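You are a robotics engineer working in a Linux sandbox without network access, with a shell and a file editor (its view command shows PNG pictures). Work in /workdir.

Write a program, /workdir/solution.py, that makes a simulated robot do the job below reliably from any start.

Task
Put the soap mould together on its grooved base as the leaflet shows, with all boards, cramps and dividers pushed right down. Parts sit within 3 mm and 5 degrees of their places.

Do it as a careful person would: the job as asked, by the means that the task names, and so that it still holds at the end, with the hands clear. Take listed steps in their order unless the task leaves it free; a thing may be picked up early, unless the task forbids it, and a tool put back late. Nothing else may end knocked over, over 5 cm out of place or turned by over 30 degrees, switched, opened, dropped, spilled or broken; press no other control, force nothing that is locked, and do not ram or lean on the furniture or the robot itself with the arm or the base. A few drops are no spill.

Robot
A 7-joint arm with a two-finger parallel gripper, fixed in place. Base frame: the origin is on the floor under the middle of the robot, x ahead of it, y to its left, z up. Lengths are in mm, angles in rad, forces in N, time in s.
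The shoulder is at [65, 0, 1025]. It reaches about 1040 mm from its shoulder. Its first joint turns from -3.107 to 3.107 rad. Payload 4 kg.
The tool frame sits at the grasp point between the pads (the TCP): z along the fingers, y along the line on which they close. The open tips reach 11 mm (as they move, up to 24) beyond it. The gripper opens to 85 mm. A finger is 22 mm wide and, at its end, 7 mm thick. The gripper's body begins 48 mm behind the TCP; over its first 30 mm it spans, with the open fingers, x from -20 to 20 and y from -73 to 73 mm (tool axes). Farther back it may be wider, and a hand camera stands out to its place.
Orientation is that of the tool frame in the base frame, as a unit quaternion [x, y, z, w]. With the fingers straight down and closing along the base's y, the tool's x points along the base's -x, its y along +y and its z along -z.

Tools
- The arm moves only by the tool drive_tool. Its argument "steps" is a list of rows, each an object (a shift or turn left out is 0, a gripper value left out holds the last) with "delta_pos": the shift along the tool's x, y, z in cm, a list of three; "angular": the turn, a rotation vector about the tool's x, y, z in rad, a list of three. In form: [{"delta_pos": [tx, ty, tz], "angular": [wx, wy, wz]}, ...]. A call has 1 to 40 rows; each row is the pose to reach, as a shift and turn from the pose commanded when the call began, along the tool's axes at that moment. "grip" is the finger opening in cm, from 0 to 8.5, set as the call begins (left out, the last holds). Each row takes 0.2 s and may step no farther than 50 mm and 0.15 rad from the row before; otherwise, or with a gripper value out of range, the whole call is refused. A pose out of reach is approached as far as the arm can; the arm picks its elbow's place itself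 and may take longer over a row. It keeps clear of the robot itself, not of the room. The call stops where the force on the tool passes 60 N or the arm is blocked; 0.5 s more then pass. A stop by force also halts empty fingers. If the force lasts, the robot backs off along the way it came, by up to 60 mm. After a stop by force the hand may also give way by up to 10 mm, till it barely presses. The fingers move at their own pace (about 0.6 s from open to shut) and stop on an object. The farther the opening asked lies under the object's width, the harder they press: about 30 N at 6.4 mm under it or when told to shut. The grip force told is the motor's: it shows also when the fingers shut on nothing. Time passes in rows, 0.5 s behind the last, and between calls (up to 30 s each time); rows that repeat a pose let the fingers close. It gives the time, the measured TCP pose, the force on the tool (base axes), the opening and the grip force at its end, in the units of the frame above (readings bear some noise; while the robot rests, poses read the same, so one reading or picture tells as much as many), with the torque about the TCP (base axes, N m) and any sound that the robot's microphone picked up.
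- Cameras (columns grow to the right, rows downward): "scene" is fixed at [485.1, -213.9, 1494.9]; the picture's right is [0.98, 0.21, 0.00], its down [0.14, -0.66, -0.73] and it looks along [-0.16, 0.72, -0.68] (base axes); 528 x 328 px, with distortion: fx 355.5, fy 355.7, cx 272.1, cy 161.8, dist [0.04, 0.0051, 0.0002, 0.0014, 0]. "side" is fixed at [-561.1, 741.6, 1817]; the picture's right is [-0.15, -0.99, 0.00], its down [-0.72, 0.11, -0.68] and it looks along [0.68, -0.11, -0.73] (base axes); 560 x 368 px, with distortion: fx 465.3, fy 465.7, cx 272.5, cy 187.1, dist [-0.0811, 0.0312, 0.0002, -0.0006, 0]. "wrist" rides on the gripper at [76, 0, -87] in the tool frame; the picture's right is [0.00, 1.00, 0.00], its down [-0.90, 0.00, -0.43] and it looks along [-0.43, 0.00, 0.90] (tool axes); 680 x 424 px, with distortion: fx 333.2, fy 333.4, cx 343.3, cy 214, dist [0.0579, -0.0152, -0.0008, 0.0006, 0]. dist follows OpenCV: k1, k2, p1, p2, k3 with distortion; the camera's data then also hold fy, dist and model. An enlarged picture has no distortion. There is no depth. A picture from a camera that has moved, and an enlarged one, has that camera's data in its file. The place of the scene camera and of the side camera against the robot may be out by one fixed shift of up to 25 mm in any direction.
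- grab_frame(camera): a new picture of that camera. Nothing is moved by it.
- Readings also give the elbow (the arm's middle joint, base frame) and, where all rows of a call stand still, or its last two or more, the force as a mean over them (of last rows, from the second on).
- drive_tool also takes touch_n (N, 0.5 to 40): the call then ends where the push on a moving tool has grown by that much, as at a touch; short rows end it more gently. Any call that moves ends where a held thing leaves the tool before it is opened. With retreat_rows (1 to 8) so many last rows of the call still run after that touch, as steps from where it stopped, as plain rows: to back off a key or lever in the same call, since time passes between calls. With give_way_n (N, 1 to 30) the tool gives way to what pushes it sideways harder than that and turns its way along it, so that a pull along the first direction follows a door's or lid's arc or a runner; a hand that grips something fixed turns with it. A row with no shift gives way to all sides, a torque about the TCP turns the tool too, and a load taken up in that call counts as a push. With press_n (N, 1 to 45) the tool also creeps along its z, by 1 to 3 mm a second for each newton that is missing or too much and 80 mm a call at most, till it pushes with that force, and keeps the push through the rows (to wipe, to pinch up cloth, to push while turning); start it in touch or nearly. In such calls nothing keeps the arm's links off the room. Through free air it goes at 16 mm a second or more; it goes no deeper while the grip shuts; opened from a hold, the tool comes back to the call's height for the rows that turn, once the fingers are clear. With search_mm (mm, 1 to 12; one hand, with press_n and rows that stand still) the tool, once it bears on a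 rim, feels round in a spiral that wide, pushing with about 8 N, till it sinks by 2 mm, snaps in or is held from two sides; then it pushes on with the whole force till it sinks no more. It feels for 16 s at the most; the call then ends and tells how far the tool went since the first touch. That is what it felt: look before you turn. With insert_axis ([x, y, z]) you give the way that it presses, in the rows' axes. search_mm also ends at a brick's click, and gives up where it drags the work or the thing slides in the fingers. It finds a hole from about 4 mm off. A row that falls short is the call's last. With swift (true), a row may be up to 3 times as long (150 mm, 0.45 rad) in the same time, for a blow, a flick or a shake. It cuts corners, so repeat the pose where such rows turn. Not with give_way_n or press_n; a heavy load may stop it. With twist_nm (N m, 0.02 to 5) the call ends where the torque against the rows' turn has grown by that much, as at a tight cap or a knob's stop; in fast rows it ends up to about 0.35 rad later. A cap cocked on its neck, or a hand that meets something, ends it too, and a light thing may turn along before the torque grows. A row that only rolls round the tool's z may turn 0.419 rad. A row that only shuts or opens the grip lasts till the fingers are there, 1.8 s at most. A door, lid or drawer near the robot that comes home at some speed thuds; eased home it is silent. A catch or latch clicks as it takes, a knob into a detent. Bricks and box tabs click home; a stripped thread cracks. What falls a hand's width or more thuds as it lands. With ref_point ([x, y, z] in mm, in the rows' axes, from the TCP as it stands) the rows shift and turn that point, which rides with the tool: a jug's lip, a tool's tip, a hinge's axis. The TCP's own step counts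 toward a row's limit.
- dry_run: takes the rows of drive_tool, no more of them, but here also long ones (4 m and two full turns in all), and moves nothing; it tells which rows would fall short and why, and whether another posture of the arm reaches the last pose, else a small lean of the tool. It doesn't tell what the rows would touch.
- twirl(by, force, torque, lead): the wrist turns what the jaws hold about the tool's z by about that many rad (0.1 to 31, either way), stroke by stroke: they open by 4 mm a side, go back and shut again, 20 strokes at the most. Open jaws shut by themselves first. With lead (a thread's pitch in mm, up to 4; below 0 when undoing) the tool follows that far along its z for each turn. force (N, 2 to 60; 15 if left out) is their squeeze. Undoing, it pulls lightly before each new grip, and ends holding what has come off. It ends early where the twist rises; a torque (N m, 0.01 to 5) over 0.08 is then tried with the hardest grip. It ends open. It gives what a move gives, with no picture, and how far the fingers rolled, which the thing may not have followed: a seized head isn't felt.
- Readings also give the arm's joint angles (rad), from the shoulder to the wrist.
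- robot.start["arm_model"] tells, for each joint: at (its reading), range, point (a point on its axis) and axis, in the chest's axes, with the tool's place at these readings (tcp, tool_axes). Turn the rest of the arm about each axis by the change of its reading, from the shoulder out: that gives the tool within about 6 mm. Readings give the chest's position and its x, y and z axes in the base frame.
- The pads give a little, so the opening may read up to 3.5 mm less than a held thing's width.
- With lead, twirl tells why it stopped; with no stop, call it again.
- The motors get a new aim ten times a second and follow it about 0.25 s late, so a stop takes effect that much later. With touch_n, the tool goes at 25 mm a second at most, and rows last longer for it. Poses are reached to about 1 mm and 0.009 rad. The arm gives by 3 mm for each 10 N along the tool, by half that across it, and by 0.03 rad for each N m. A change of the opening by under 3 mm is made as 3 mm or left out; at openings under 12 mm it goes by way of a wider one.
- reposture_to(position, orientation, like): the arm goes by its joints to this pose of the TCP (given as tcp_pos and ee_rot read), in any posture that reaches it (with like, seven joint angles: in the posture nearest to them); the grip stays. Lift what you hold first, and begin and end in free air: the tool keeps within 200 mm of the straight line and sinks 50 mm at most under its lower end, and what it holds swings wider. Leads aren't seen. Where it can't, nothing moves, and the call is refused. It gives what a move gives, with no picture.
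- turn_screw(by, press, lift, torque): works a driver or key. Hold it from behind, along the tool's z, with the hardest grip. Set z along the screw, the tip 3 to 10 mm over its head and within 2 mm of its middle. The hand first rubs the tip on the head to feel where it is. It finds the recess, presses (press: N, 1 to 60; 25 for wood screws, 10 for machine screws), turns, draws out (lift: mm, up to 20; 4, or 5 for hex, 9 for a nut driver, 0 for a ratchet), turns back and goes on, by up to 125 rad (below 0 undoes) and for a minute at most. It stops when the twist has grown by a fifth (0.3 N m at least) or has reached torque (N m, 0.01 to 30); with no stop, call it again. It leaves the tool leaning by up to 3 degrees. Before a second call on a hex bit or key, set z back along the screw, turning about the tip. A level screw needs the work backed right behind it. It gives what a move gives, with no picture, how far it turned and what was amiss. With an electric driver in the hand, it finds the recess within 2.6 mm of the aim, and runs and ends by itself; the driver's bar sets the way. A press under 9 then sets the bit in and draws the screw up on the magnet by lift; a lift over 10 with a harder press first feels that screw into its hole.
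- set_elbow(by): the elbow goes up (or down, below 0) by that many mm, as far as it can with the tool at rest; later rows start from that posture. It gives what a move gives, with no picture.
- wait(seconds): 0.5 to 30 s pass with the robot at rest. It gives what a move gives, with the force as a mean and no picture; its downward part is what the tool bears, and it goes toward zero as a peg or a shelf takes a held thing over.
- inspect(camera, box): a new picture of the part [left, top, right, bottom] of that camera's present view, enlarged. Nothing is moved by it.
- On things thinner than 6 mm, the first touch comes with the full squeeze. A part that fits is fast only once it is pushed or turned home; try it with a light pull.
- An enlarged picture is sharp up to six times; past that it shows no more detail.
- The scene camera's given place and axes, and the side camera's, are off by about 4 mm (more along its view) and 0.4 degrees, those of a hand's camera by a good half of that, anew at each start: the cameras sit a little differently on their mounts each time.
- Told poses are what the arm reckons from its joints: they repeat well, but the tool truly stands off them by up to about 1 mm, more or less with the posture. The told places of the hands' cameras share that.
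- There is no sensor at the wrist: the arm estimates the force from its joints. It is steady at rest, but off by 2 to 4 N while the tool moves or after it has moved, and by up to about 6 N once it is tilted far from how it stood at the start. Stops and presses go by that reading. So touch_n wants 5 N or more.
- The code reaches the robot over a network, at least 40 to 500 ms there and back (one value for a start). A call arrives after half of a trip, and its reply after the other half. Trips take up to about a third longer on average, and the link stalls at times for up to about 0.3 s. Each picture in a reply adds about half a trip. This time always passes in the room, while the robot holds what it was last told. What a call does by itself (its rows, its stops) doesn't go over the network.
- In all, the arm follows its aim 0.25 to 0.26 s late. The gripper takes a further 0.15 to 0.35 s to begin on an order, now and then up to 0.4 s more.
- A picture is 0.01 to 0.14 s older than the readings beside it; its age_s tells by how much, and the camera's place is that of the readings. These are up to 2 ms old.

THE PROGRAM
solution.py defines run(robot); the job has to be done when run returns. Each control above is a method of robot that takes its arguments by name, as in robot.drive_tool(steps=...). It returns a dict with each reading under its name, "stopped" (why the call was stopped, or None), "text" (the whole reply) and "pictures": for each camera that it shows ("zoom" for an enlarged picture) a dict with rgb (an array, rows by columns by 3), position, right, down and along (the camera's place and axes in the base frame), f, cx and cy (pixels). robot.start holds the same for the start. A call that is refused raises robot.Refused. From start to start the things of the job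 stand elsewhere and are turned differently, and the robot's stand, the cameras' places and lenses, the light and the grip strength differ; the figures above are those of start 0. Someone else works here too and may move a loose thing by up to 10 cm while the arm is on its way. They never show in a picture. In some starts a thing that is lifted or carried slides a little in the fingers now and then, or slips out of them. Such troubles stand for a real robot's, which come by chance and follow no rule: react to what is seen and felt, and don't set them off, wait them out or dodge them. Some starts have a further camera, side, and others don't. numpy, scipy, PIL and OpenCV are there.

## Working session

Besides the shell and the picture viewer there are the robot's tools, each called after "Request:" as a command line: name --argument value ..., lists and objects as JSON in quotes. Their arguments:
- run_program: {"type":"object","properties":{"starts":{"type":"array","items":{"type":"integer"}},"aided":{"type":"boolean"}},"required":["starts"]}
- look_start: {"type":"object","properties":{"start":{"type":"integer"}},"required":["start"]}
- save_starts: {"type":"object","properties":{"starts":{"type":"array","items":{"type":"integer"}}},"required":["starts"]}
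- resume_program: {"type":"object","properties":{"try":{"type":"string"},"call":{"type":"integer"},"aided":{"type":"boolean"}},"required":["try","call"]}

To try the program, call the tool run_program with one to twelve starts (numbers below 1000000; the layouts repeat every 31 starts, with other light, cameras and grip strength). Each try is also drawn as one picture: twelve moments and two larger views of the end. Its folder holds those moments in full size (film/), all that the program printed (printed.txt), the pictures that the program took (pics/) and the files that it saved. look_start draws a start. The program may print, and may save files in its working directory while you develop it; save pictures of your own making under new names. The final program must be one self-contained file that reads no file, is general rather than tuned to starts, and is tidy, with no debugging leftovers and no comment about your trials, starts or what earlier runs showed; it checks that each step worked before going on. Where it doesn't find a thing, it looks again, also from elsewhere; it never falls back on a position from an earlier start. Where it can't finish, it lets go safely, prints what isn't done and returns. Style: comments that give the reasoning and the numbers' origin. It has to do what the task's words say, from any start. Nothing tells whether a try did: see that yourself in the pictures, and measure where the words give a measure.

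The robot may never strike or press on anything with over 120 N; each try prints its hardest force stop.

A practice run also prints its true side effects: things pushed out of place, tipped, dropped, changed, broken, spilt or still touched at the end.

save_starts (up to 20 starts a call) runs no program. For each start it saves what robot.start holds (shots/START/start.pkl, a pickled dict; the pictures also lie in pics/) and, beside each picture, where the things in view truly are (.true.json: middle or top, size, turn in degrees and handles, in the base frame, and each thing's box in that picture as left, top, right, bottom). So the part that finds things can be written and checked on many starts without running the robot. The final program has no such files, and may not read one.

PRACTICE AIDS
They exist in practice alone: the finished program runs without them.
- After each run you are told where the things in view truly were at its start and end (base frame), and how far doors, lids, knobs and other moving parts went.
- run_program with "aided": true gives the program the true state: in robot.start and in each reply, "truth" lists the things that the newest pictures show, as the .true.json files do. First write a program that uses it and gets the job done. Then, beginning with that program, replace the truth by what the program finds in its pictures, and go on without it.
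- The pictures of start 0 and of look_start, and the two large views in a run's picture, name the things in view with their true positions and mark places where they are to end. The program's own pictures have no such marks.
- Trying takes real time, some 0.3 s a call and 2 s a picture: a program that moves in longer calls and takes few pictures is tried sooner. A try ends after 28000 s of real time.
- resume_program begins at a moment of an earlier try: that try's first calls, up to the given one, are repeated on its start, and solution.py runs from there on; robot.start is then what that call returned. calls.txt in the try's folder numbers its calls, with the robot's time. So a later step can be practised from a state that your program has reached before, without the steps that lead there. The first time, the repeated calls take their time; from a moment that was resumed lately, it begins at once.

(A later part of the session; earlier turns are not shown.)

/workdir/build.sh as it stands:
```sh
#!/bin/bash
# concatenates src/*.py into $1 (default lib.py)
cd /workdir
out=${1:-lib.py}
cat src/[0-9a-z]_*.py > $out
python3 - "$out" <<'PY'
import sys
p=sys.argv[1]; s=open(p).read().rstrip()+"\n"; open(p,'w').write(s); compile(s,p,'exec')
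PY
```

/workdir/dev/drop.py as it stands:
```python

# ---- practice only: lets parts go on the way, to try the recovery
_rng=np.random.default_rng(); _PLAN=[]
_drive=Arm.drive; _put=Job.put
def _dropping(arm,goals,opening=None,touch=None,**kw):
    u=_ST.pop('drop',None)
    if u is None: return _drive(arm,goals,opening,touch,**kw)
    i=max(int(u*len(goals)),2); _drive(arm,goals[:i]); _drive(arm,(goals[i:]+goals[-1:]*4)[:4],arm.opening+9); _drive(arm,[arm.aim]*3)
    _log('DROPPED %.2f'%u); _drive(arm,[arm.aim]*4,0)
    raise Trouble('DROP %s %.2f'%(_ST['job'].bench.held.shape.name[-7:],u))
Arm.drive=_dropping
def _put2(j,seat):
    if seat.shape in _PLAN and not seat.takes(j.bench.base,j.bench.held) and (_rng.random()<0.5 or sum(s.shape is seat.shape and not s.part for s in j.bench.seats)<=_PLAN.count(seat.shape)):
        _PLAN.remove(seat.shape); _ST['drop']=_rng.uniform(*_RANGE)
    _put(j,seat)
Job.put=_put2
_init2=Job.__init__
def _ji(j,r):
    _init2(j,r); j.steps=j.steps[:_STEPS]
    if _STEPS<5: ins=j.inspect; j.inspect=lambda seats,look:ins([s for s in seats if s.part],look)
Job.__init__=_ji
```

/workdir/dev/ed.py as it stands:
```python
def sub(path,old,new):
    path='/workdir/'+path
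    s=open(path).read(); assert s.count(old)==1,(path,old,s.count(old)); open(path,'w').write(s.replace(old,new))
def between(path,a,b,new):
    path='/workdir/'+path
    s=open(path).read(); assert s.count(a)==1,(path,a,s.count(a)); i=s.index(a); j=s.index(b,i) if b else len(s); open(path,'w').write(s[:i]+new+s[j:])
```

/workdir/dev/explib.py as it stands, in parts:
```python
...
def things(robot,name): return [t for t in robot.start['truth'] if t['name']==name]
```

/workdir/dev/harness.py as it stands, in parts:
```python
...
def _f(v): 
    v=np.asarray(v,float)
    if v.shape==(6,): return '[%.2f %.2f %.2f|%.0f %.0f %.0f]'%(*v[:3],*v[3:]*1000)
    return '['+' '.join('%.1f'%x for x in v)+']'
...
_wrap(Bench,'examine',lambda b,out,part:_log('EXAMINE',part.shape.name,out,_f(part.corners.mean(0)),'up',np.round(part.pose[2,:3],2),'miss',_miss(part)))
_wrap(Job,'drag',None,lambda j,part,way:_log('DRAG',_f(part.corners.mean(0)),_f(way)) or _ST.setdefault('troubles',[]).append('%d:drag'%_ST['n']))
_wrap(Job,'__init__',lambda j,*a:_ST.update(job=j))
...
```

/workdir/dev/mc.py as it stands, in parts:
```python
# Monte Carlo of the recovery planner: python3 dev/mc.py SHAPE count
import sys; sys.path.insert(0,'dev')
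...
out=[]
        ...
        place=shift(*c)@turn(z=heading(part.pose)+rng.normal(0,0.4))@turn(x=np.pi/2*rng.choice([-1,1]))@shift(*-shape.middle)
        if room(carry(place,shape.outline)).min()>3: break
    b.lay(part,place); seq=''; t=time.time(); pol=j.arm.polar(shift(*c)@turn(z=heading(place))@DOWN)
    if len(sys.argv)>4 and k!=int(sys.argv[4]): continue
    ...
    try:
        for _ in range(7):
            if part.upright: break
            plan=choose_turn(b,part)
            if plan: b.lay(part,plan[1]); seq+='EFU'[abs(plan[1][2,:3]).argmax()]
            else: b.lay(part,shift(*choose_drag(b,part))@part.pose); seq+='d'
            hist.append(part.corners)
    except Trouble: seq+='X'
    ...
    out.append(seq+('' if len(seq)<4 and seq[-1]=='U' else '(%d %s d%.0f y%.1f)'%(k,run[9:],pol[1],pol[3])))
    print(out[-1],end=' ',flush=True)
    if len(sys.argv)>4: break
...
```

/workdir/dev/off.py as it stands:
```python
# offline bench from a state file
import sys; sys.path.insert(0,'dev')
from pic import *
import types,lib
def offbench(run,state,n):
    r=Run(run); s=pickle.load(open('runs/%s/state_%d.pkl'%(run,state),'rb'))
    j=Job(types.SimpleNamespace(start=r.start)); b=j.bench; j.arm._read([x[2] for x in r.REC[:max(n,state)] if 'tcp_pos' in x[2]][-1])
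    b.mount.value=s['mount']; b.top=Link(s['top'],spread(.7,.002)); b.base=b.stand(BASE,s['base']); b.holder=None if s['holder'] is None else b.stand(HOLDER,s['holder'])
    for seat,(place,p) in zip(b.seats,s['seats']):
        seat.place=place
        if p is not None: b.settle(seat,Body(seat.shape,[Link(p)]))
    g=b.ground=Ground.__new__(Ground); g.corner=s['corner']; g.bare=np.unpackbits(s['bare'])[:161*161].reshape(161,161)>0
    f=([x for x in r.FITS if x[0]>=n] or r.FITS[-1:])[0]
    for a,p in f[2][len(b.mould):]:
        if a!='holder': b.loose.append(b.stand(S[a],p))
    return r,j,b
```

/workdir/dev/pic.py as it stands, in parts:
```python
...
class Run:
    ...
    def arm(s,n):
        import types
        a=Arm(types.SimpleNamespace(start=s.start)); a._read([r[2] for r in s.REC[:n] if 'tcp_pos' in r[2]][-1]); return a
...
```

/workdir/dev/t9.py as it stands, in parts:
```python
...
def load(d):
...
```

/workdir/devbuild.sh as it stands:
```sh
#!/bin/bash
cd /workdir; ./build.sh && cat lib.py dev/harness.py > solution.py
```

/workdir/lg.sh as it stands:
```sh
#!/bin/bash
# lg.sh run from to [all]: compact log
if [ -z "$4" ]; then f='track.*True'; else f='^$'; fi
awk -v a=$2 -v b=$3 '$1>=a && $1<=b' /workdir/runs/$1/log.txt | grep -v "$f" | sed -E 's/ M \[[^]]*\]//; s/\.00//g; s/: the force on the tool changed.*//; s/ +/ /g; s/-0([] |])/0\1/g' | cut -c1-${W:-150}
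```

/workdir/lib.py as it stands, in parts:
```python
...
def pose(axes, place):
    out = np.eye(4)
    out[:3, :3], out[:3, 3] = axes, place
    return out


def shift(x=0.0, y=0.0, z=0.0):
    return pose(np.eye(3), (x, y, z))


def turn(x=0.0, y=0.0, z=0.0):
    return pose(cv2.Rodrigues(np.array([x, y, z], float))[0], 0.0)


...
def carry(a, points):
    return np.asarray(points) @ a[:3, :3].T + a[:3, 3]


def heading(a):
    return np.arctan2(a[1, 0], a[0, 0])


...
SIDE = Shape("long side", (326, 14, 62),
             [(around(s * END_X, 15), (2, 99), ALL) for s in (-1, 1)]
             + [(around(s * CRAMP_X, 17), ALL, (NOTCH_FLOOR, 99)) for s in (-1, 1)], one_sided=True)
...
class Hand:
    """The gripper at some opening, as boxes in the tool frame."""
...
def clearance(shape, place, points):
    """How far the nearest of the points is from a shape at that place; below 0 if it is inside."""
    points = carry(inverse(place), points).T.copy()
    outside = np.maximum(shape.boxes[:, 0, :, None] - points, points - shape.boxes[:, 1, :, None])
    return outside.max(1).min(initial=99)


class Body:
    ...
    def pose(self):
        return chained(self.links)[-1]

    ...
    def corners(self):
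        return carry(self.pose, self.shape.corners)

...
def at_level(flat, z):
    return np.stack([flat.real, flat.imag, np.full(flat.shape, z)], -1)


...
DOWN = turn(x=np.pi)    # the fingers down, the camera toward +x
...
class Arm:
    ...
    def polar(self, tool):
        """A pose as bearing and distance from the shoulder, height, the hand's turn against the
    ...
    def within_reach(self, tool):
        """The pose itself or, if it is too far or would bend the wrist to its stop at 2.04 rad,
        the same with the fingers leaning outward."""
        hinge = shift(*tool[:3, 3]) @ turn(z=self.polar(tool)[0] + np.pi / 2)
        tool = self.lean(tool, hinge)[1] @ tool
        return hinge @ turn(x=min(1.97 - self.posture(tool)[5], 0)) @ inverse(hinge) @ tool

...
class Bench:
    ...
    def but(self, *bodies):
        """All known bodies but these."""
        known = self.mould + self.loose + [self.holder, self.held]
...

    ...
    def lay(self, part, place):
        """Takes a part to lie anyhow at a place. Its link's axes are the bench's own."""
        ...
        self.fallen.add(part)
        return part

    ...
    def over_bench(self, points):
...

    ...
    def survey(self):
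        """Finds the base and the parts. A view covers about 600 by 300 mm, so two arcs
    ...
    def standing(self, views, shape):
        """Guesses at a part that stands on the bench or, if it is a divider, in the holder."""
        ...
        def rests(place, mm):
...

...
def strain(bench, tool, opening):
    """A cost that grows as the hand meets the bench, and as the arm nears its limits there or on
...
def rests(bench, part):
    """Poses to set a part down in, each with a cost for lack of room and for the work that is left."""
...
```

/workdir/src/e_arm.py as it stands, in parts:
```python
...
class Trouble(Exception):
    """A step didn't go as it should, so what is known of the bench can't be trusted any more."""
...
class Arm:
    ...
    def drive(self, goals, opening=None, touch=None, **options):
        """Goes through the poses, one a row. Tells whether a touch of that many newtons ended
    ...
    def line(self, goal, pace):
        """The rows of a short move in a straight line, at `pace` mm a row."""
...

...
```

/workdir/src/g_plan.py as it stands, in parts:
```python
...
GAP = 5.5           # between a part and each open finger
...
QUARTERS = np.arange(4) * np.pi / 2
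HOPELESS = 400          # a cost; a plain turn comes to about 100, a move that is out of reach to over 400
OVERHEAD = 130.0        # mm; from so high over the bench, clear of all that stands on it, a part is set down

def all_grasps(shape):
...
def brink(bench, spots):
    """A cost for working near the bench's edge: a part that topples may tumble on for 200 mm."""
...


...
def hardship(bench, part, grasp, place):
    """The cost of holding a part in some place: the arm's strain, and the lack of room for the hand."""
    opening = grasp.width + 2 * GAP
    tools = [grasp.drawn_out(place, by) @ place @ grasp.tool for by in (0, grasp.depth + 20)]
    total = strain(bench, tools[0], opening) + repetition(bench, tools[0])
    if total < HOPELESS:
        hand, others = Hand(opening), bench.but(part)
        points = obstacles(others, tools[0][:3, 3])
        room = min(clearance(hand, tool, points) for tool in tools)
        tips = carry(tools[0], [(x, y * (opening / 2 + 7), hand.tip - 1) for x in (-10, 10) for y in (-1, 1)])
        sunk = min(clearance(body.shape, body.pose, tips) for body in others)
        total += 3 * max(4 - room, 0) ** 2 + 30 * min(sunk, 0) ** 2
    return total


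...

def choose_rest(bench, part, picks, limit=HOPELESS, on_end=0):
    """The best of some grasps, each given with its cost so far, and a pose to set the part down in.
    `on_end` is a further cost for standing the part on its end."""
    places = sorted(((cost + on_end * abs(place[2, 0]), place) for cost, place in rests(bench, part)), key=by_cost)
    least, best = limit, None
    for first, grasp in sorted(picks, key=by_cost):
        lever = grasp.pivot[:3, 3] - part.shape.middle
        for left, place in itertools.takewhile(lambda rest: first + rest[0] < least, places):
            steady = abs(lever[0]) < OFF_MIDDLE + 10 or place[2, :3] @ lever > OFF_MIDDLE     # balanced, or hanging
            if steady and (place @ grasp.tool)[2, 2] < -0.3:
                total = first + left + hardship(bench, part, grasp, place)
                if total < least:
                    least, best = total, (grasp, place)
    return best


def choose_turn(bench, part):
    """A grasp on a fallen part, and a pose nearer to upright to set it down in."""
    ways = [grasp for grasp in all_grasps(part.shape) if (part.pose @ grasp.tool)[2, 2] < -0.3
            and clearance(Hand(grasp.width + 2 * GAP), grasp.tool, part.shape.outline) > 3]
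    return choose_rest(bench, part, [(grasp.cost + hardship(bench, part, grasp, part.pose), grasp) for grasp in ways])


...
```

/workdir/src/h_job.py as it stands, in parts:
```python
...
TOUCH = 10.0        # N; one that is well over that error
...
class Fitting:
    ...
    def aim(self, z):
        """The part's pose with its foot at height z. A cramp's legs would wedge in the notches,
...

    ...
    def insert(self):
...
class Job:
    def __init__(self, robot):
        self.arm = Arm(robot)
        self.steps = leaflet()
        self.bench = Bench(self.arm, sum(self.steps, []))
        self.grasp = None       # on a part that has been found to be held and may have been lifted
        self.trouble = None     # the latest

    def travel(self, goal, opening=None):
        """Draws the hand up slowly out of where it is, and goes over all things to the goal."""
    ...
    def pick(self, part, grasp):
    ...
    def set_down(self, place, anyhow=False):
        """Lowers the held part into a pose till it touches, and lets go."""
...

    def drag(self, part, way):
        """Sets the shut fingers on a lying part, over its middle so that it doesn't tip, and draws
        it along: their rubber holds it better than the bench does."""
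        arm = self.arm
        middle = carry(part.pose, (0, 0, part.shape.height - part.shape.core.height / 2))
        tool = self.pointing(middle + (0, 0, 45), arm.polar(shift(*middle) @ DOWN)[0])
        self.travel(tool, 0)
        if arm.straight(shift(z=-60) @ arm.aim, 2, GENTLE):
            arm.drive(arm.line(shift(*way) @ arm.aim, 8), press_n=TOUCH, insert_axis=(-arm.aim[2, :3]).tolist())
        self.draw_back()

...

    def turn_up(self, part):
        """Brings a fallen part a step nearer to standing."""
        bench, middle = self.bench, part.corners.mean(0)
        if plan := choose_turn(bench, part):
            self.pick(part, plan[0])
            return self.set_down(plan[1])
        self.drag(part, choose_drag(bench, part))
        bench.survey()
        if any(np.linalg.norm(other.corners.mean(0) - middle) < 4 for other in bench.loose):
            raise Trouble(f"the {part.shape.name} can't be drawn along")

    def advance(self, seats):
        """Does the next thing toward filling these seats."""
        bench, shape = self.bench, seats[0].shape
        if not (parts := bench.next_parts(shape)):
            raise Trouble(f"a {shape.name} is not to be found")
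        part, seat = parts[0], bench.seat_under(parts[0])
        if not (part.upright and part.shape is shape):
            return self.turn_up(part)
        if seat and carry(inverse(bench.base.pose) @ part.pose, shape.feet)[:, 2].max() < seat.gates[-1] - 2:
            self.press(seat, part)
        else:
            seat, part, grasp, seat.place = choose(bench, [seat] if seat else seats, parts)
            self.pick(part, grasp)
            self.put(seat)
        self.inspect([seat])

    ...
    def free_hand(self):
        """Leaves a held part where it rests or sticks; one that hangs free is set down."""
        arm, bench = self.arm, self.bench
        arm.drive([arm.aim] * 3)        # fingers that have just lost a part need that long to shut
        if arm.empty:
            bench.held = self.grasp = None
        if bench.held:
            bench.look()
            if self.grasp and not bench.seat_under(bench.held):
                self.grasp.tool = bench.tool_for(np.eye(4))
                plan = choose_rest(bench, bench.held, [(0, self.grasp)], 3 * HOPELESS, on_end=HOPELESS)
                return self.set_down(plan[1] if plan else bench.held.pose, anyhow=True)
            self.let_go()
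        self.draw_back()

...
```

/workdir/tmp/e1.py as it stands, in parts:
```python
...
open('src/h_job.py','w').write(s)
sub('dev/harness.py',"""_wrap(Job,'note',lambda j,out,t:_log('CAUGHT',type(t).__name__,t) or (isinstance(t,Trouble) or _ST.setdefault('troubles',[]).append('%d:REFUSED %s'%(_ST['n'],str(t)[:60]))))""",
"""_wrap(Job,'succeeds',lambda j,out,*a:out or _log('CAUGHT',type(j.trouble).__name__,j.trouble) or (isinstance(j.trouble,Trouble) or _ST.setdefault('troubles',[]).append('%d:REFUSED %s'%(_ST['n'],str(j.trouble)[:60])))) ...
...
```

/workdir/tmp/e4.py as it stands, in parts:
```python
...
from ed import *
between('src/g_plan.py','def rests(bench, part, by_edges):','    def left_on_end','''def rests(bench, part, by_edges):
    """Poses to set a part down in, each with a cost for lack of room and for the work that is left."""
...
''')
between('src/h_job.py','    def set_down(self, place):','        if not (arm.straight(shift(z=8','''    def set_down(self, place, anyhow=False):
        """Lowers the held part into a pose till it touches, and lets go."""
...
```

```bash
cd /workdir && cat > tmp/e.py <<'E'
import sys; sys.path.insert(0,'dev')
from ed import *
s=open('src/g_plan.py').read()
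a=s.index('def choose_turn(')
s=s[:a]+'''def choose_turn(bench, part, limit=HOPELESS):
    """A grasp on a fallen part, and a pose nearer to upright to set it down in."""
    ways = [grasp for grasp in all_grasps(part.shape) if (part.pose @ grasp.tool)[2, 2] < -0.3
            and clearance(Hand(grasp.width + 2 * GAP), grasp.tool, part.shape.outline) > 3]
    picks = [(grasp.cost + hardship(bench, part, grasp, part.pose), grasp) for grasp in ways]
    return choose_rest(bench, part, picks, limit)


def drag_paths(bench, part):
    """The shortest ways, in up to 40 steps of 10 mm, on which a lying part slides past all other things."""
    others, points = bench.but(part), carry(part.pose, part.shape.outline[::3])
    unit = 10 * np.exp(1j * heading(part.pose))
    supported = bench.over_bench(points).mean() - 0.05
    queue, tried = [(0, [])], {0}
    for cell, path in queue:
        for new in [cell + step for step in (1, -1, 1j, -1j, 1 + 1j, 1 - 1j, 1j - 1, -1 - 1j)]:
            if new in tried or len(path) == 40:
                continue
            tried.add(new)
            way = at_level(new * unit, 0)
            if (bench.over_bench(points + way).mean() > supported
                    and all(clearance(body.shape, body.pose, points + way) > -2.5 for body in others)):
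                queue.append((new, path + [way]))
    return [path for _, path in queue if len(path) > 1]


def choose_drag(bench, part):
    """A way to where a lying part can be taken: in the open and about 600 mm from the shoulder,
    the hand can lean most freely."""
    place, room_at = part.pose, bench.ground.room(bench.but(part))
    points = carry(place, part.shape.outline[::3])

    def cost(path):
        spot, room = points.mean(0) + path[-1], room_at(points + path[-1])
        off = np.linalg.norm((spot - bench.arm.shoulder)[:2]) - 600
        return (off ** 2 / 300 + abs(len(path) - 9) + brink(bench, spot[None])[0] / 2
                + 300 * (room < 3).mean() - min(room.min(), 40))

    paths = []
    for path in sorted(drag_paths(bench, part), key=cost):
        if len(paths) < 24 and all(np.linalg.norm(path[-1] - other[-1]) > 35 for other in paths):
            paths.append(path)
    if not paths:
        raise Trouble(f"the {part.shape.name} lies where it can't be taken")
    path = next((path for path in paths if choose_turn(bench, bench.lay(part, shift(*path[-1]) @ place))), paths[0])
    bench.lay(part, place)
    return path


'''
open('src/g_plan.py','w').write(s)
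sub('src/h_job.py','def drag(self, part, way):','def drag(self, part, path):')
sub('src/h_job.py','arm.drive(arm.line(shift(*way) @ arm.aim, 8), press_n','arm.drive([shift(*way) @ arm.aim for way in path], press_n')
sub('src/h_job.py','''        """Brings a fallen part a step nearer to standing."""
        bench, middle = self.bench, part.corners.mean(0)
        if plan := choose_turn(bench, part):
            self.pick(part, plan[0])
            return self.set_down(plan[1])
''','''        """Brings a fallen part a step nearer to standing. The more often it has been drawn about
        in vain, the more awkward a grasp is worth trying."""
        bench, middle = self.bench, part.corners.mean(0)
        if plan := choose_turn(bench, part, HOPELESS * (1 + min(self.drags, 5) / 5)):
            self.pick(part, plan[0])
            self.drags = 0
            return self.set_down(plan[1])
        self.drags += 1
''')
sub('src/h_job.py','''        self.trouble = None     # the latest
''','''        self.trouble = None     # the latest
        self.drags = 0          # since a fallen part was last taken up
''')
sub('dev/harness.py',"_f(way)) or _ST","_f(way[-1]),len(way)) or _ST")
sub('dev/mc.py',"plan=choose_turn(b,part)","plan=choose_turn(b,part,HOPELESS*(1+(len(seq)-len(seq.rstrip('d')))/5)) if NEW else choose_turn(b,part)")
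sub('dev/mc.py',"shift(*choose_drag(b,part))","shift(*np.reshape(choose_drag(b,part),(-1,3))[-1])")
sub('dev/mc.py',"out=[]\n","out=[]; NEW=hasattr(lib,'drag_paths'); NEAR=os.environ.get('NEAR')\n")
sub('dev/mc.py',"        if room(carry(place,shape.outline)).min()>3: break\n","""        if NEAR:
            c=carry(b.base.pose@b.seats[n].place,(0,0,0))+rng.normal(0,60,3); c[2]=b.level+shape.width/2
            place=shift(*c)@turn(z=heading(b.base.pose@b.seats[n].place)+rng.normal(0,0.15))@turn(x=np.pi/2*rng.choice([-1,1]))@shift(*-shape.middle)
            P=carry(place,shape.outline)
            if b.over_bench(P).all() and min(clearance(x.shape,x.pose,P) for x in b.but(part))>0 and min(clearance(shape,place,carry(x.pose,x.shape.outline)) for x in b.but(part))>0: break
        elif room(carry(place,shape.outline)).min()>3: break
""")
E
python3 tmp/e.py; sed -n 1,12p dev/pic.py | head -5; head -5 dev/viz.py; grep -n "def line" -A6 src/e_arm.py | tail -2
(NEAR=1 timeout 560 python3 dev/mc.py SIDE 14 1 > tmp/old.txt 2>&1 &); sleep 5; ./build.sh; NEAR=1 timeout 560 python3 dev/mc.py SIDE 14 1; echo; cat tmp/old.txt
```

```text
from viz import *
import glob,os
S={s.name:s for s in (BASE,SIDE,END,CRAMP,LONG,SHORT,HOLDER)}
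class Run:
    def __init__(s,d):
import sys; sys.path.insert(0,'/workdir')
from lib import *
from mont import mont
import pickle
SH={'grooved mould base':(BASE,0),'long mould side':(SIDE,0),'short mould end':(END,90),'dark wooden cramp':(CRAMP,90),'long white divider':(LONG,0),'short white divider':(SHORT,90)}
85-        return [self.within_reach(self.aim @ offset(step * (i + 1) / count)) for i in range(count)]
86-
dEU X(1 2 d593 y1.6) X(2 2 d582 y1.5) EU EU EU dEU dddEU(7 0 d830 y1.3) ddddddd(8 6 d765 y1.3) X(9 3 d700 y1.6) dEU EU EU dddEU(13 0 d808 y-1.7) 

dEU X(1 2 d593 y1.6) X(2 2 d582 y1.5) EU EU EU dEU ddddddd(7 0 d830 y1.3) ddddddd(8 6 d765 y1.3) X(9 3 d700 y1.6) 
```

```bash
cd /workdir && sleep 45; cat tmp/old.txt; NEAR=1 python3 dev/mc.py SIDE 14 1 8; python3 -c "
import cv2,numpy as np
cv2.imwrite('tmp/a.png',np.hstack([cv2.imread('tmp/mc_SIDE_%d.png'%k) for k in (1,9,8,13)]))"
```

```text
dEU X(1 2 d593 y1.6) X(2 2 d582 y1.5) EU EU EU dEU ddddddd(7 0 d830 y1.3) ddddddd(8 6 d765 y1.3) X(9 3 d700 y1.6) ddddddd(10 6 d812 y1.6) EU EU ddddddd(8 6 d765 y1.3) 
```

View /workdir/tmp/a.png

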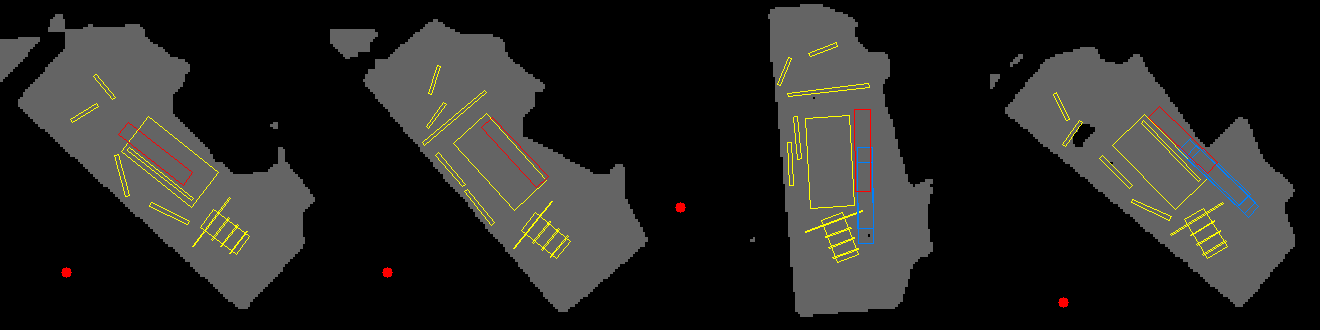

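```bash
cd /workdir && cat > tmp/t.py <<'E'
import sys,os; os.environ['NEAR']='1'; sys.argv=['x','SIDE','14','1','8']; sys.path.insert(0,'dev')
src=open('dev/mc.py').read().replace('for _ in range(7):','for _ in range(0):').replace("seq=''","seq='U'")
exec(src)
def best(limit=2500):
    ways = [g for g in all_grasps(part.shape) if (part.pose @ g.tool)[2, 2] < -0.3 and clearance(Hand(g.width + 2 * GAP), g.tool, part.shape.outline) > 3]
    picks=[(g.cost + hardship(b, part, g, part.pose), g) for g in ways]
    for c,g in sorted(picks,key=by_cost)[:3]: print('    pick %.0f strain %.0f x %.0f pitch %.2f w %.0f depth %.0f'%(c,strain(b,part.pose@g.tool,g.width+11),g.x,g.pitch,g.width,g.depth))
    p=choose_rest(b,part,picks,limit)
    if not p: return None
    g,pl=p; first=[c for c,x in picks if x is g][0]; left=min(c for c,x in rests(b,part) if np.allclose(x,pl)); h=hardship(b,part,g,pl)
    return 'total %.0f pick %.0f rest %.0f put %.0f x %.0f pitch %.2f'%(first+left+h,first,left,h,g.x,g.pitch),carry(pl,SIDE.middle).round().tolist(),pl[2,:3].round().tolist()
print('flat rests',sorted(round(c) for c,p in rests(b,part) if abs(p[2,1])>.9)[:5])
for way in ((0,0),(15,0),(15,-60),(20,-120),(10,-200)):
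    b.lay(part,shift(*way)@place); print(way,j.arm.polar(shift(*part.corners.mean(0))@DOWN)[1].round()); print(best())
E
python3 tmp/t.py
```

```text
U 
flat rests [423, 423, 426, 426, 431]
(0, 0) 765.0
    pick 572 strain 568 x 0 pitch 0.78 w 62 depth 11
    pick 572 strain 568 x 0 pitch -0.78 w 62 depth 11
    pick 574 strain 567 x 20 pitch 0.78 w 62 depth 11
('total 706 pick 572 rest 127 put 8 x 0 pitch 0.78', [583.0, -214.0, 910.0], [-1.0, 0.0, 0.0])
(15, 0) 779.0
    pick 1268 strain 1264 x 0 pitch 0.78 w 62 depth 11
    pick 1268 strain 1264 x 0 pitch -0.78 w 62 depth 11
    pick 1270 strain 1263 x 20 pitch 0.78 w 62 depth 11
('total 1403 pick 1268 rest 127 put 8 x 0 pitch 0.78', [583.0, -214.0, 910.0], [-1.0, 0.0, 0.0])
(15, -60) 764.0
    pick 1252 strain 1238 x 60 pitch 0.78 w 62 depth 11
    pick 1252 strain 1238 x -60 pitch -0.78 w 62 depth 11
    pick 1254 strain 1237 x 80 pitch 0.78 w 62 depth 11
('total 1386 pick 1252 rest 127 put 8 x 60 pitch 0.78', [583.0, -214.0, 910.0], [-1.0, 0.0, 0.0])
(20, -120) 758.0
    pick 1555 strain 1535 x 100 pitch 0.78 w 62 depth 11
    pick 1555 strain 1535 x -100 pitch -0.78 w 62 depth 11
    pick 1576 strain 1560 x 100 pitch 0.78 w 62 depth 20
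('total 1854 pick 1720 rest 127 put 8 x 60 pitch 0.78', [583.0, -214.0, 910.0], [-1.0, 0.0, 0.0])
(10, -200) 741.0
    pick 1198 strain 1187 x 100 pitch 0.40 w 62 depth 20
    pick 1198 strain 1187 x -100 pitch -0.40 w 62 depth 20
    pick 1220 strain 1212 x 80 pitch 0.40 w 62 depth 20
('total 1575 pick 1272 rest 127 put 177 x 60 pitch 0.40', [583.0, -214.0, 910.0], [-1.0, 0.0, 0.0])
```

```bash
cd /workdir && cat > tmp/e.py <<'E'
import sys; sys.path.insert(0,'dev')
from ed import *
G='src/g_plan.py'
sub(G,'''def choose_rest(bench, part, picks, limit=HOPELESS, on_end=0):
    """The best of some grasps, each given with its cost so far, and a pose to set the part down in.
    `on_end` is a further cost for standing the part on its end."""
''','''def choose_rest(bench, part, picks, limit, on_end=0):
    """The least cost under a limit, with the grasp and the pose to set the part down in. The grasps
    come with their costs so far, and `on_end` is a further cost for standing the part on its end."""
''')
sub(G,'''    least, best = limit, None
''','''    least, best = limit, (None, None)
''')
sub(G,'''                    least, best = total, (grasp, place)
    return best
''','''                    least, best = total, (grasp, place)
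    return least, *best
''')
sub(G,'''def choose_turn(bench, part, limit=HOPELESS):
    """A grasp on a fallen part, and a pose nearer to upright to set it down in."""
''','''def choose_turn(bench, part, limit):
    """The same, among all the grasps on a fallen part."""
''')
sub(G,'''def choose_drag(bench, part):
    """A way to where a lying part can be taken: in the open and about 600 mm from the shoulder,
    the hand can lean most freely."""
''','''def choose_drag(bench, part, here):
    """A way to where a lying part is clearly easier to take than at the cost `here`, if there is any.
    Places in the open and about 600 mm from the shoulder come first: there the hand can lean most freely."""
''')
s=open(G).read(); a=s.index('    paths = []\n')
s=s[:a]+'''    paths = []
    for path in sorted(drag_paths(bench, part), key=cost):
        if len(paths) < 40 and all(np.linalg.norm(path[-1] - other[-1]) > 25 for other in paths):
            paths.append(path)
    least, best = max(0.85 * here, AWKWARD), paths[0] if paths and here >= HOPELESS else None
    for path in itertools.takewhile(lambda _: least >= AWKWARD, paths):
        there = choose_turn(bench, bench.lay(part, shift(*path[-1]) @ place), least)[0]
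        if there < least:
            least, best = there, path
    bench.lay(part, place)
    return best


'''
open(G,'w').write(s)
sub(G,'''HOPELESS = 400          # a cost; a plain turn comes to about 100, a move that is out of reach to over 400
''','''AWKWARD = 400           # a cost; a plain turn comes to about 100, one at the very end of the reach to this
HOPELESS = 1200         # and one that is some 35 mm beyond it to this
''')
sub(G,'''    if total < HOPELESS:
        hand, others''','''    if total < HOPELESS:
        hand, others''')
s=open('src/h_job.py').read()
a=s.index('    def turn_up('); b=s.index('    def advance(')
s=s[:a]+'''    def turn_up(self, part):
        """Brings a fallen part a step nearer to standing."""
        bench, middle = self.bench, part.corners.mean(0)
        cost, grasp, place = choose_turn(bench, part, HOPELESS)
        if cost > AWKWARD and (path := choose_drag(bench, part, cost)):
            self.drag(part, path)
            bench.survey()
            if any(np.linalg.norm(other.corners.mean(0) - middle) < 4 for other in bench.loose):
                raise Trouble(f"the {part.shape.name} can't be drawn along")
        elif grasp:
            self.pick(part, grasp)
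            self.set_down(place)
        else:
            raise Trouble(f"the {part.shape.name} lies where it can't be taken")

'''+s[b:]
open('src/h_job.py','w').write(s)
sub('src/h_job.py','''        self.drags = 0          # since a fallen part was last taken up
''','')
sub('src/h_job.py','''                plan = choose_rest(bench, bench.held, [(0, self.grasp)], 3 * HOPELESS, on_end=HOPELESS)
                return self.set_down(plan[1] if plan else bench.held.pose, anyhow=True)
''','''                _, found, place = choose_rest(bench, bench.held, [(0, self.grasp)], HOPELESS, on_end=AWKWARD)
                return self.set_down(place if found else bench.held.pose, anyhow=True)
''')
s=open('dev/mc.py').read(); a=s.index('            plan=choose_turn'); b=s.index('            hist.append')
s=s[:a]+'''            cost,gr,pl=choose_turn(b,part,HOPELESS)
            if cost>AWKWARD and (path:=choose_drag(b,part,cost)): b.lay(part,shift(*path[-1])@part.pose); seq+='d'
            elif gr: b.lay(part,pl); seq+=('%d'%cost if cost>AWKWARD else '')+'EFU'[abs(pl[2,:3]).argmax()]
            else: raise Trouble()
'''+s[b:]
s=s.replace("print(out[-1],end","print(out[-1]+'/%.0fs'%(time.time()-t),end").replace("    b.lay(part,place); seq=''","    if _==2999: continue\n    b.lay(part,place); seq=''")
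open('dev/mc.py','w').write(s)
E
python3 tmp/e.py; ./build.sh; grep -n "HOPELESS\|AWKWARD" src/*.py | cut -c1-140; (timeout 560 python3 dev/mc.py SIDE 20 2 > tmp/old.txt 2>&1 &); NEAR=1 timeout 560 python3 dev/mc.py SIDE 24 1; echo; cat tmp/old.txt
```

```text
src/g_plan.py:203:AWKWARD = 400           # a cost; a plain turn comes to about 100, one at the very end of the reach to this
src/g_plan.py:204:HOPELESS = 1200         # and one that is some 35 mm beyond it to this
src/g_plan.py:292:    if total < HOPELESS:
src/g_plan.py:364:    least, best = max(0.85 * here, AWKWARD), paths[0] if paths and here >= HOPELESS else None
src/g_plan.py:365:    for path in itertools.takewhile(lambda _: least >= AWKWARD, paths):
src/h_job.py:290:        cost, grasp, place = choose_turn(bench, part, HOPELESS)
src/h_job.py:291:        if cost > AWKWARD and (path := choose_drag(bench, part, cost)):
src/h_job.py:343:                _, found, place = choose_rest(bench, bench.held, [(0, self.grasp)], HOPELESS, on_end=AWKWARD)
dEU/6s EU/3s EU/3s EU/3s dEU/5s ddEU(7 0 d830 y1.3)/51s 882EU(8 6 d765 y1.3)/44s dEU/22s EU/3s EU/2s ddEU(13 0 d808 y-1.7)/49s EU/3s EU/3s EU/3s EU/3s EU/3s EU/3s 

EU/3s dEU/11s EU/3s 902EU(4 6 d764 y-0.5)/7s EU/3s EU/3s EU/3s 946FEU(10 3 d697 y-0.5)/5s 1050FEU(13 0 d713 y-0.5)/10s EU/3s EU/3s ddEU(18 6 d685 y-0.6)/10s EU/3s 
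```

```bash
cd /workdir && sed -i 's/some 35 mm beyond/some 20 mm beyond/' src/g_plan.py && python3 -c "
import cv2,numpy as np
cv2.imwrite('tmp/a.png',np.hstack([cv2.imread('tmp/mc_SIDE_%d.png'%k) for k in (4,10,18,7)]))"; cat > tmp/t.py <<'E'
import sys,os; sys.argv=['x','SIDE','20','2',sys.argv[1]]; sys.path.insert(0,'dev')
src=open('dev/mc.py').read().replace('for _ in range(7):','for _ in range(0):').replace("seq=''","seq='U'")
exec(src)
c,g,pl=choose_turn(b,part,2000)
print('total %.0f pick %.0f (strain %.0f) put %.0f (strain %.0f) x %.0f pitch %.2f'%(c,hardship(b,part,g,part.pose),strain(b,part.pose@g.tool,g.width+11),hardship(b,part,g,pl),strain(b,pl@g.tool,g.width+11),g.x,g.pitch),'paths',len(drag_paths(b,part)))
E
for k in 4 10 13; do python3 tmp/t.py $k | tail -1; done
```

```text
total 903 pick 757 (strain 47) put 8 (strain 8) x -40 pitch 0.78 paths 16
total 947 pick 446 (strain 0) put 51 (strain 0) x -60 pitch 0.00 paths 3
total 1050 pick 464 (strain 0) put 119 (strain 0) x -60 pitch 0.00 paths 21[ WARN:0@0.008] global loadsave.cpp:275 findDecoder imread_('tmp/mc_SIDE_18.png'): can't open/read file: check file path/integrity
Traceback (most recent call last):
  File "<string>", line 3, in <module>
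    cv2.imwrite('tmp/a.png',np.hstack([cv2.imread('tmp/mc_SIDE_%d.png'%k) for k in (4,10,18,7)]))
                            ~~~~~~~~~^^^^^^^^^^^^^^^^^^^^^^^^^^^^^^^^^^^^^^^^^^^^^^^^^^^^^^^^^^^
ValueError: all the input arrays must have same number of dimensions, but the array at index 0 has 3 dimension(s) and the array at index 2 has 1 dimension(s)
```

View /workdir/tmp/a.png

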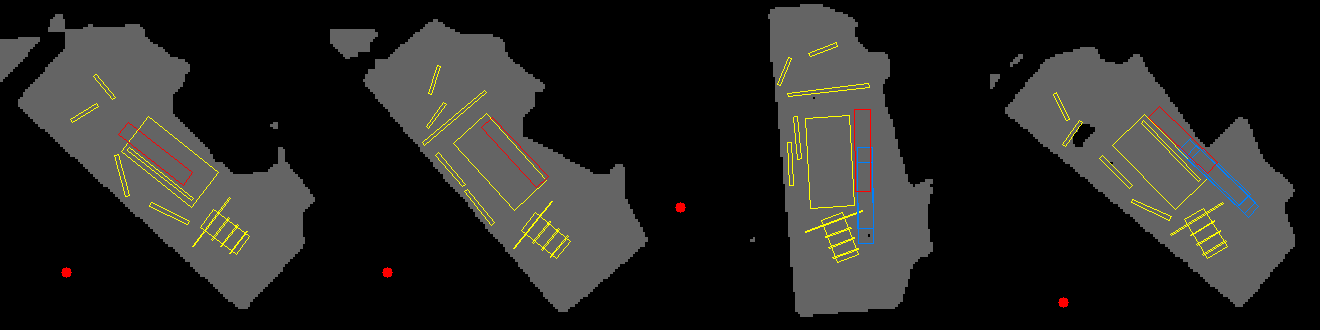

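```bash
cd /workdir && cat withstate.sh dropbuild.sh; ls runs/048_start166/state_*.pkl | sort -t_ -k3 -n | head -2; sed -n 64,70p runs/048_start166/calls.txt | cut -c1-100; ls dev
```

```text
#!/bin/bash
# withstate.sh RUN call : appends the saved bench state to solution.py (after devbuild/dropbuild), for resume_program
cd /workdir; echo "_STATE='$(base64 -w0 runs/$1/state_$2.pkl)'" >> solution.py
#!/bin/bash
# dropbuild.sh "SIDE,END" steps "0.1,1.1"
cd /workdir; ./devbuild.sh; cat dev/drop.py >> solution.py; echo "_PLAN+=[$1]; _STEPS=${2:-5}; _RANGE=(${3:-0.1,1.1})" >> solution.py
runs/048_start166/state_68.pkl
runs/048_start166/state_98.pkl
64 100.9 s grab_frame
65 101.0 s inspect
66 106.6 s drive_tool
67 107.7 s drive_tool
68 109.5 s drive_tool
69 111.1 s drive_tool
70 116.5 s drive_tool
an1.py
an2.py
an3.py
cr.py
creep.py
crop.py
drop.py
ed.py
explib.py
film.py
first.py
forces.py
gate.py
ground.py
harness.py
jumps.py
mc.py
mcs.py
move.py
moves.py
moves2.py
moves3.py
moves4.py
off.py
pic.py
plan166.py
plan166b.py
pressz.py
rec.py
refind.py
reproud.py
show.py
slips.py
slips2.py
stroke.py
strokes.py
t1.py
t10.py
t110.py
t2.py
t3.py
t4.py
t5.py
t6.py
t7.py
t8.py
t9.py
tw1.py
tw2.py
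twist.py
tz.py
viz.py
widths.py
```

```bash
cd /workdir && ./devbuild.sh && ./withstate.sh 048_start166 68
```

```text
(no output)
```

Request:
resume_program --try "048_start166" --call 68

```text
start 166: the program ran to its end; ended at 750 s after 592 calls; force stops 0; side effects: none; picture: runs/049_start166/film.png
truly, at the start (base frame, mm): grooved mould base middle [378.0, 500.0, 757.0], turned -34.0 degrees; long mould side middle [185.0, 611.0, 778.0], turned 49.0 degrees; short mould end middle [9.0, 621.0, 774.0], turned 106.0 degrees; dark wooden cramp middle [361.0, 302.0, 768.0], turned 57.0 degrees; long mould side middle [147.0, 625.0, 778.0], turned 49.0 degrees; short mould end middle [151.0, 787.0, 774.0], turned -89.0 degrees; dark wooden cramp middle [214.0, 416.0, 768.0], turned 49.0 degrees; long white divider middle [585.0, 328.0, 789.0], turned 43.0 degrees; short white divider middle [616.0, 295.0, 789.0], turned -47.0 degrees; short white divider middle [647.0, 262.0, 789.0], turned -47.0 degrees; short white divider middle [678.0, 230.0, 789.0], turned -47.0 degrees; divider holder middle [632.0, 279.0, 761.0], turned -47.0 degrees
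truly, at the end (base frame, mm): grooved mould base middle [378.0, 500.0, 757.0], turned -34.0 degrees; long mould side middle [412.0, 552.0, 793.0], turned 146.0 degrees; short mould end middle [276.0, 570.0, 796.0], turned -34.0 degrees; dark wooden cramp middle [500.0, 419.0, 814.0], turned 146.0 degrees; long mould side middle [343.0, 449.0, 792.0], turned -34.0 degrees; short mould end middle [480.0, 432.0, 796.0], turned 146.0 degrees; dark wooden cramp middle [255.0, 582.0, 814.0], turned 146.0 degrees; long white divider middle [378.0, 501.0, 804.0], turned 146.0 degrees; short white divider middle [378.0, 501.0, 804.0], turned -34.0 degrees; short white divider middle [427.0, 468.0, 804.0], turned -34.0 degrees; short white divider middle [329.0, 534.0, 804.0], turned -34.0 degrees; divider holder middle [632.0, 279.0, 761.0], turned -47.0 degrees
real 726 s ['33:drag', '37:arm falls short', '77:down0', '104:down2', '153:ng side@15', '554:divider@49']
```

```bash
cd /workdir && W=170 ./lg.sh 049_start166 24 40 all | grep -v "SURVEY\|track"; grep "EXAMINE\|PICK" runs/049_start166/log.txt | head -5 | cut -c1-120; python3 - <<'E'
import pickle
s,R,F=pickle.load(open('/workdir/runs/049_start166/rec.pkl','rb')); print(R[36][2]['text'][:700])
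E
```

```text
 26 150.6 EXAMINE long side True [447.8 600.6 754.2] up [-0. 1. -0.01] miss None
 27 155.8 drive [-203.40 -186.10 -97|188 0 -393]x11 F [-1.2 0.5 -0.3] w 0.0 
 30 158.2 drive [-46.73 207.41 -22.31|-211 0 442]x8 F [-1.2 -1.0 0.4] w 0.0 
 33 158.2 proud long side [0.3 0.1] 0.81 
 33 158.2 DRAG [447.9 600.3 754.4] [250.4 -254.3 0.0] 40
 34 183.0 drive [12.91 0 -27.08|0 0 0]x6 F [-0.8 -1.4 -0.8] w 0.0 
 35 186.9 drive [151.07 -167.17 273.21|52 -443 -232]x15 {'grip': 0.0} F [0.0 -0.9 -0.7] w 0.0 
 36 192.1 drive [0 0 60|0 0 0]x31 {'touch_n': 6.0} F [-1.1 -0.1 1.5] w 0.0 stopped in row 23
 37 196.7 drive [-76.77 348.58 0|0 0 0]x40 {'press_n': 10.0} F [0.5 -0.8 8.1] w 0.0 
 37 196.7 TROUBLE the arm falls short
 37 196.7 CAUGHT OutOfReach the arm falls short
 38 197.8 drive [0 0 0|0 0 0]x3 F [1.1 -0.5 8.3] w 0.0 
 39 199.6 drive [0 0 -45|-8 31 0]x6 F [0.1 -0.2 -0.9] w 0.0 
 40 202.0 drive [9.26 0.66 -215.11|-55 203 0]x9 F [-0.4 0.1 -0.2] w 0.0 
  26  150.6 EXAMINE long side True [447.8 600.6 754.2] up [-0.    1.   -0.01] miss None
  64  250.3 EXAMINE long side True [600.0 498.3 754.2] up [-0.    1.   -0.01] miss None
  64  250.3 PICK long side [582.7 472.6 754.4] x 60.00000000000001 pitch 0.78 depth 11.00000000000001 roll 0.00
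  90  297.2 PICK long side [134.1 675.4 909.6] x -19.999999999999996 pitch 0.78 depth 28 roll 0.00
 117  348.3 PICK long side [168.0 646.4 746.2] x 40 pitch 0.00 depth 30 roll 0.00
time_s: 196.7
tcp_pos: [601.6, 497.9, 784.6]
ee_rot: [0.878, 0.479, 0.006, -0.003]
ft_force: [0.5, -0.8, 8.1]
moment: [0.15, -0.01, 0.03]
grip_width: 0.0
gripper_force: 23.4
joint angles: [0.742, 1.459, 0.023, 0.042, -0.024, 1.628, 0.26]
elbow: [371.9, 278.0, 1071.9]
out of reach, approached as far as the arm can: row 19 (row 19: joint 4 at its end (1 is at the shoulder); short by 7.0 mm and 0.0 rad)
joints allow a turn about the tool's z of: [3.316, -2.793]
chest position: [-0.1, -0.1, 1024.9]
chest axes: [[1.0, -0.0001, 0.0001], [0.0001, 1.0, 0.0001], [-0.0001, -0.0001, 1.0]]
```

```bash
cd /workdir && cat > tmp/e.py <<'E'
import sys; sys.path.insert(0,'dev')
from ed import *
sub('src/h_job.py','''            arm.drive([shift(*way) @ arm.aim for way in path], press_n=TOUCH, insert_axis=(-arm.aim[2, :3]).tolist())
''','''            rows = [arm.within_reach(shift(*way) @ arm.aim) for way in path]
            arm.drive(rows, press_n=TOUCH, insert_axis=(-arm.aim[2, :3]).tolist())
''')
E
python3 tmp/e.py; awk 'length>120{print FILENAME":"FNR}' src/*.py; ./devbuild.sh; rm -rf bak/src_048; cp -r src bak/src_050; W=170 ./lg.sh 048_start177 22 27 all | grep -v "SURVEY\|track"; ls runs/048_start177 | head -20
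```

```text
 22 68.9 drive [-536.28 -95.17 -144.42|667 147 -1995]x20 {'grip': 8.5} F [0.7 -1.6 0.5] w 85.1 
 24 73.9 drive [-70.09 -339.27 -33.43|194 0 -406]x11 {'grip': 8.5} F [0.5 -1.9 -0.2] w 85.1 
 24 73.9 TROUBLE the arm falls short
 26 76.9 drive [-204.56 -87.32 -97.50|67 1 -140]x9 {'grip': 8.5} F [0.8 -0.5 -0.4] w 85.1 
calls.txt
film
film.png
ground.pkl
log.txt
pics
printed.txt
rec.pkl
solution.py
```

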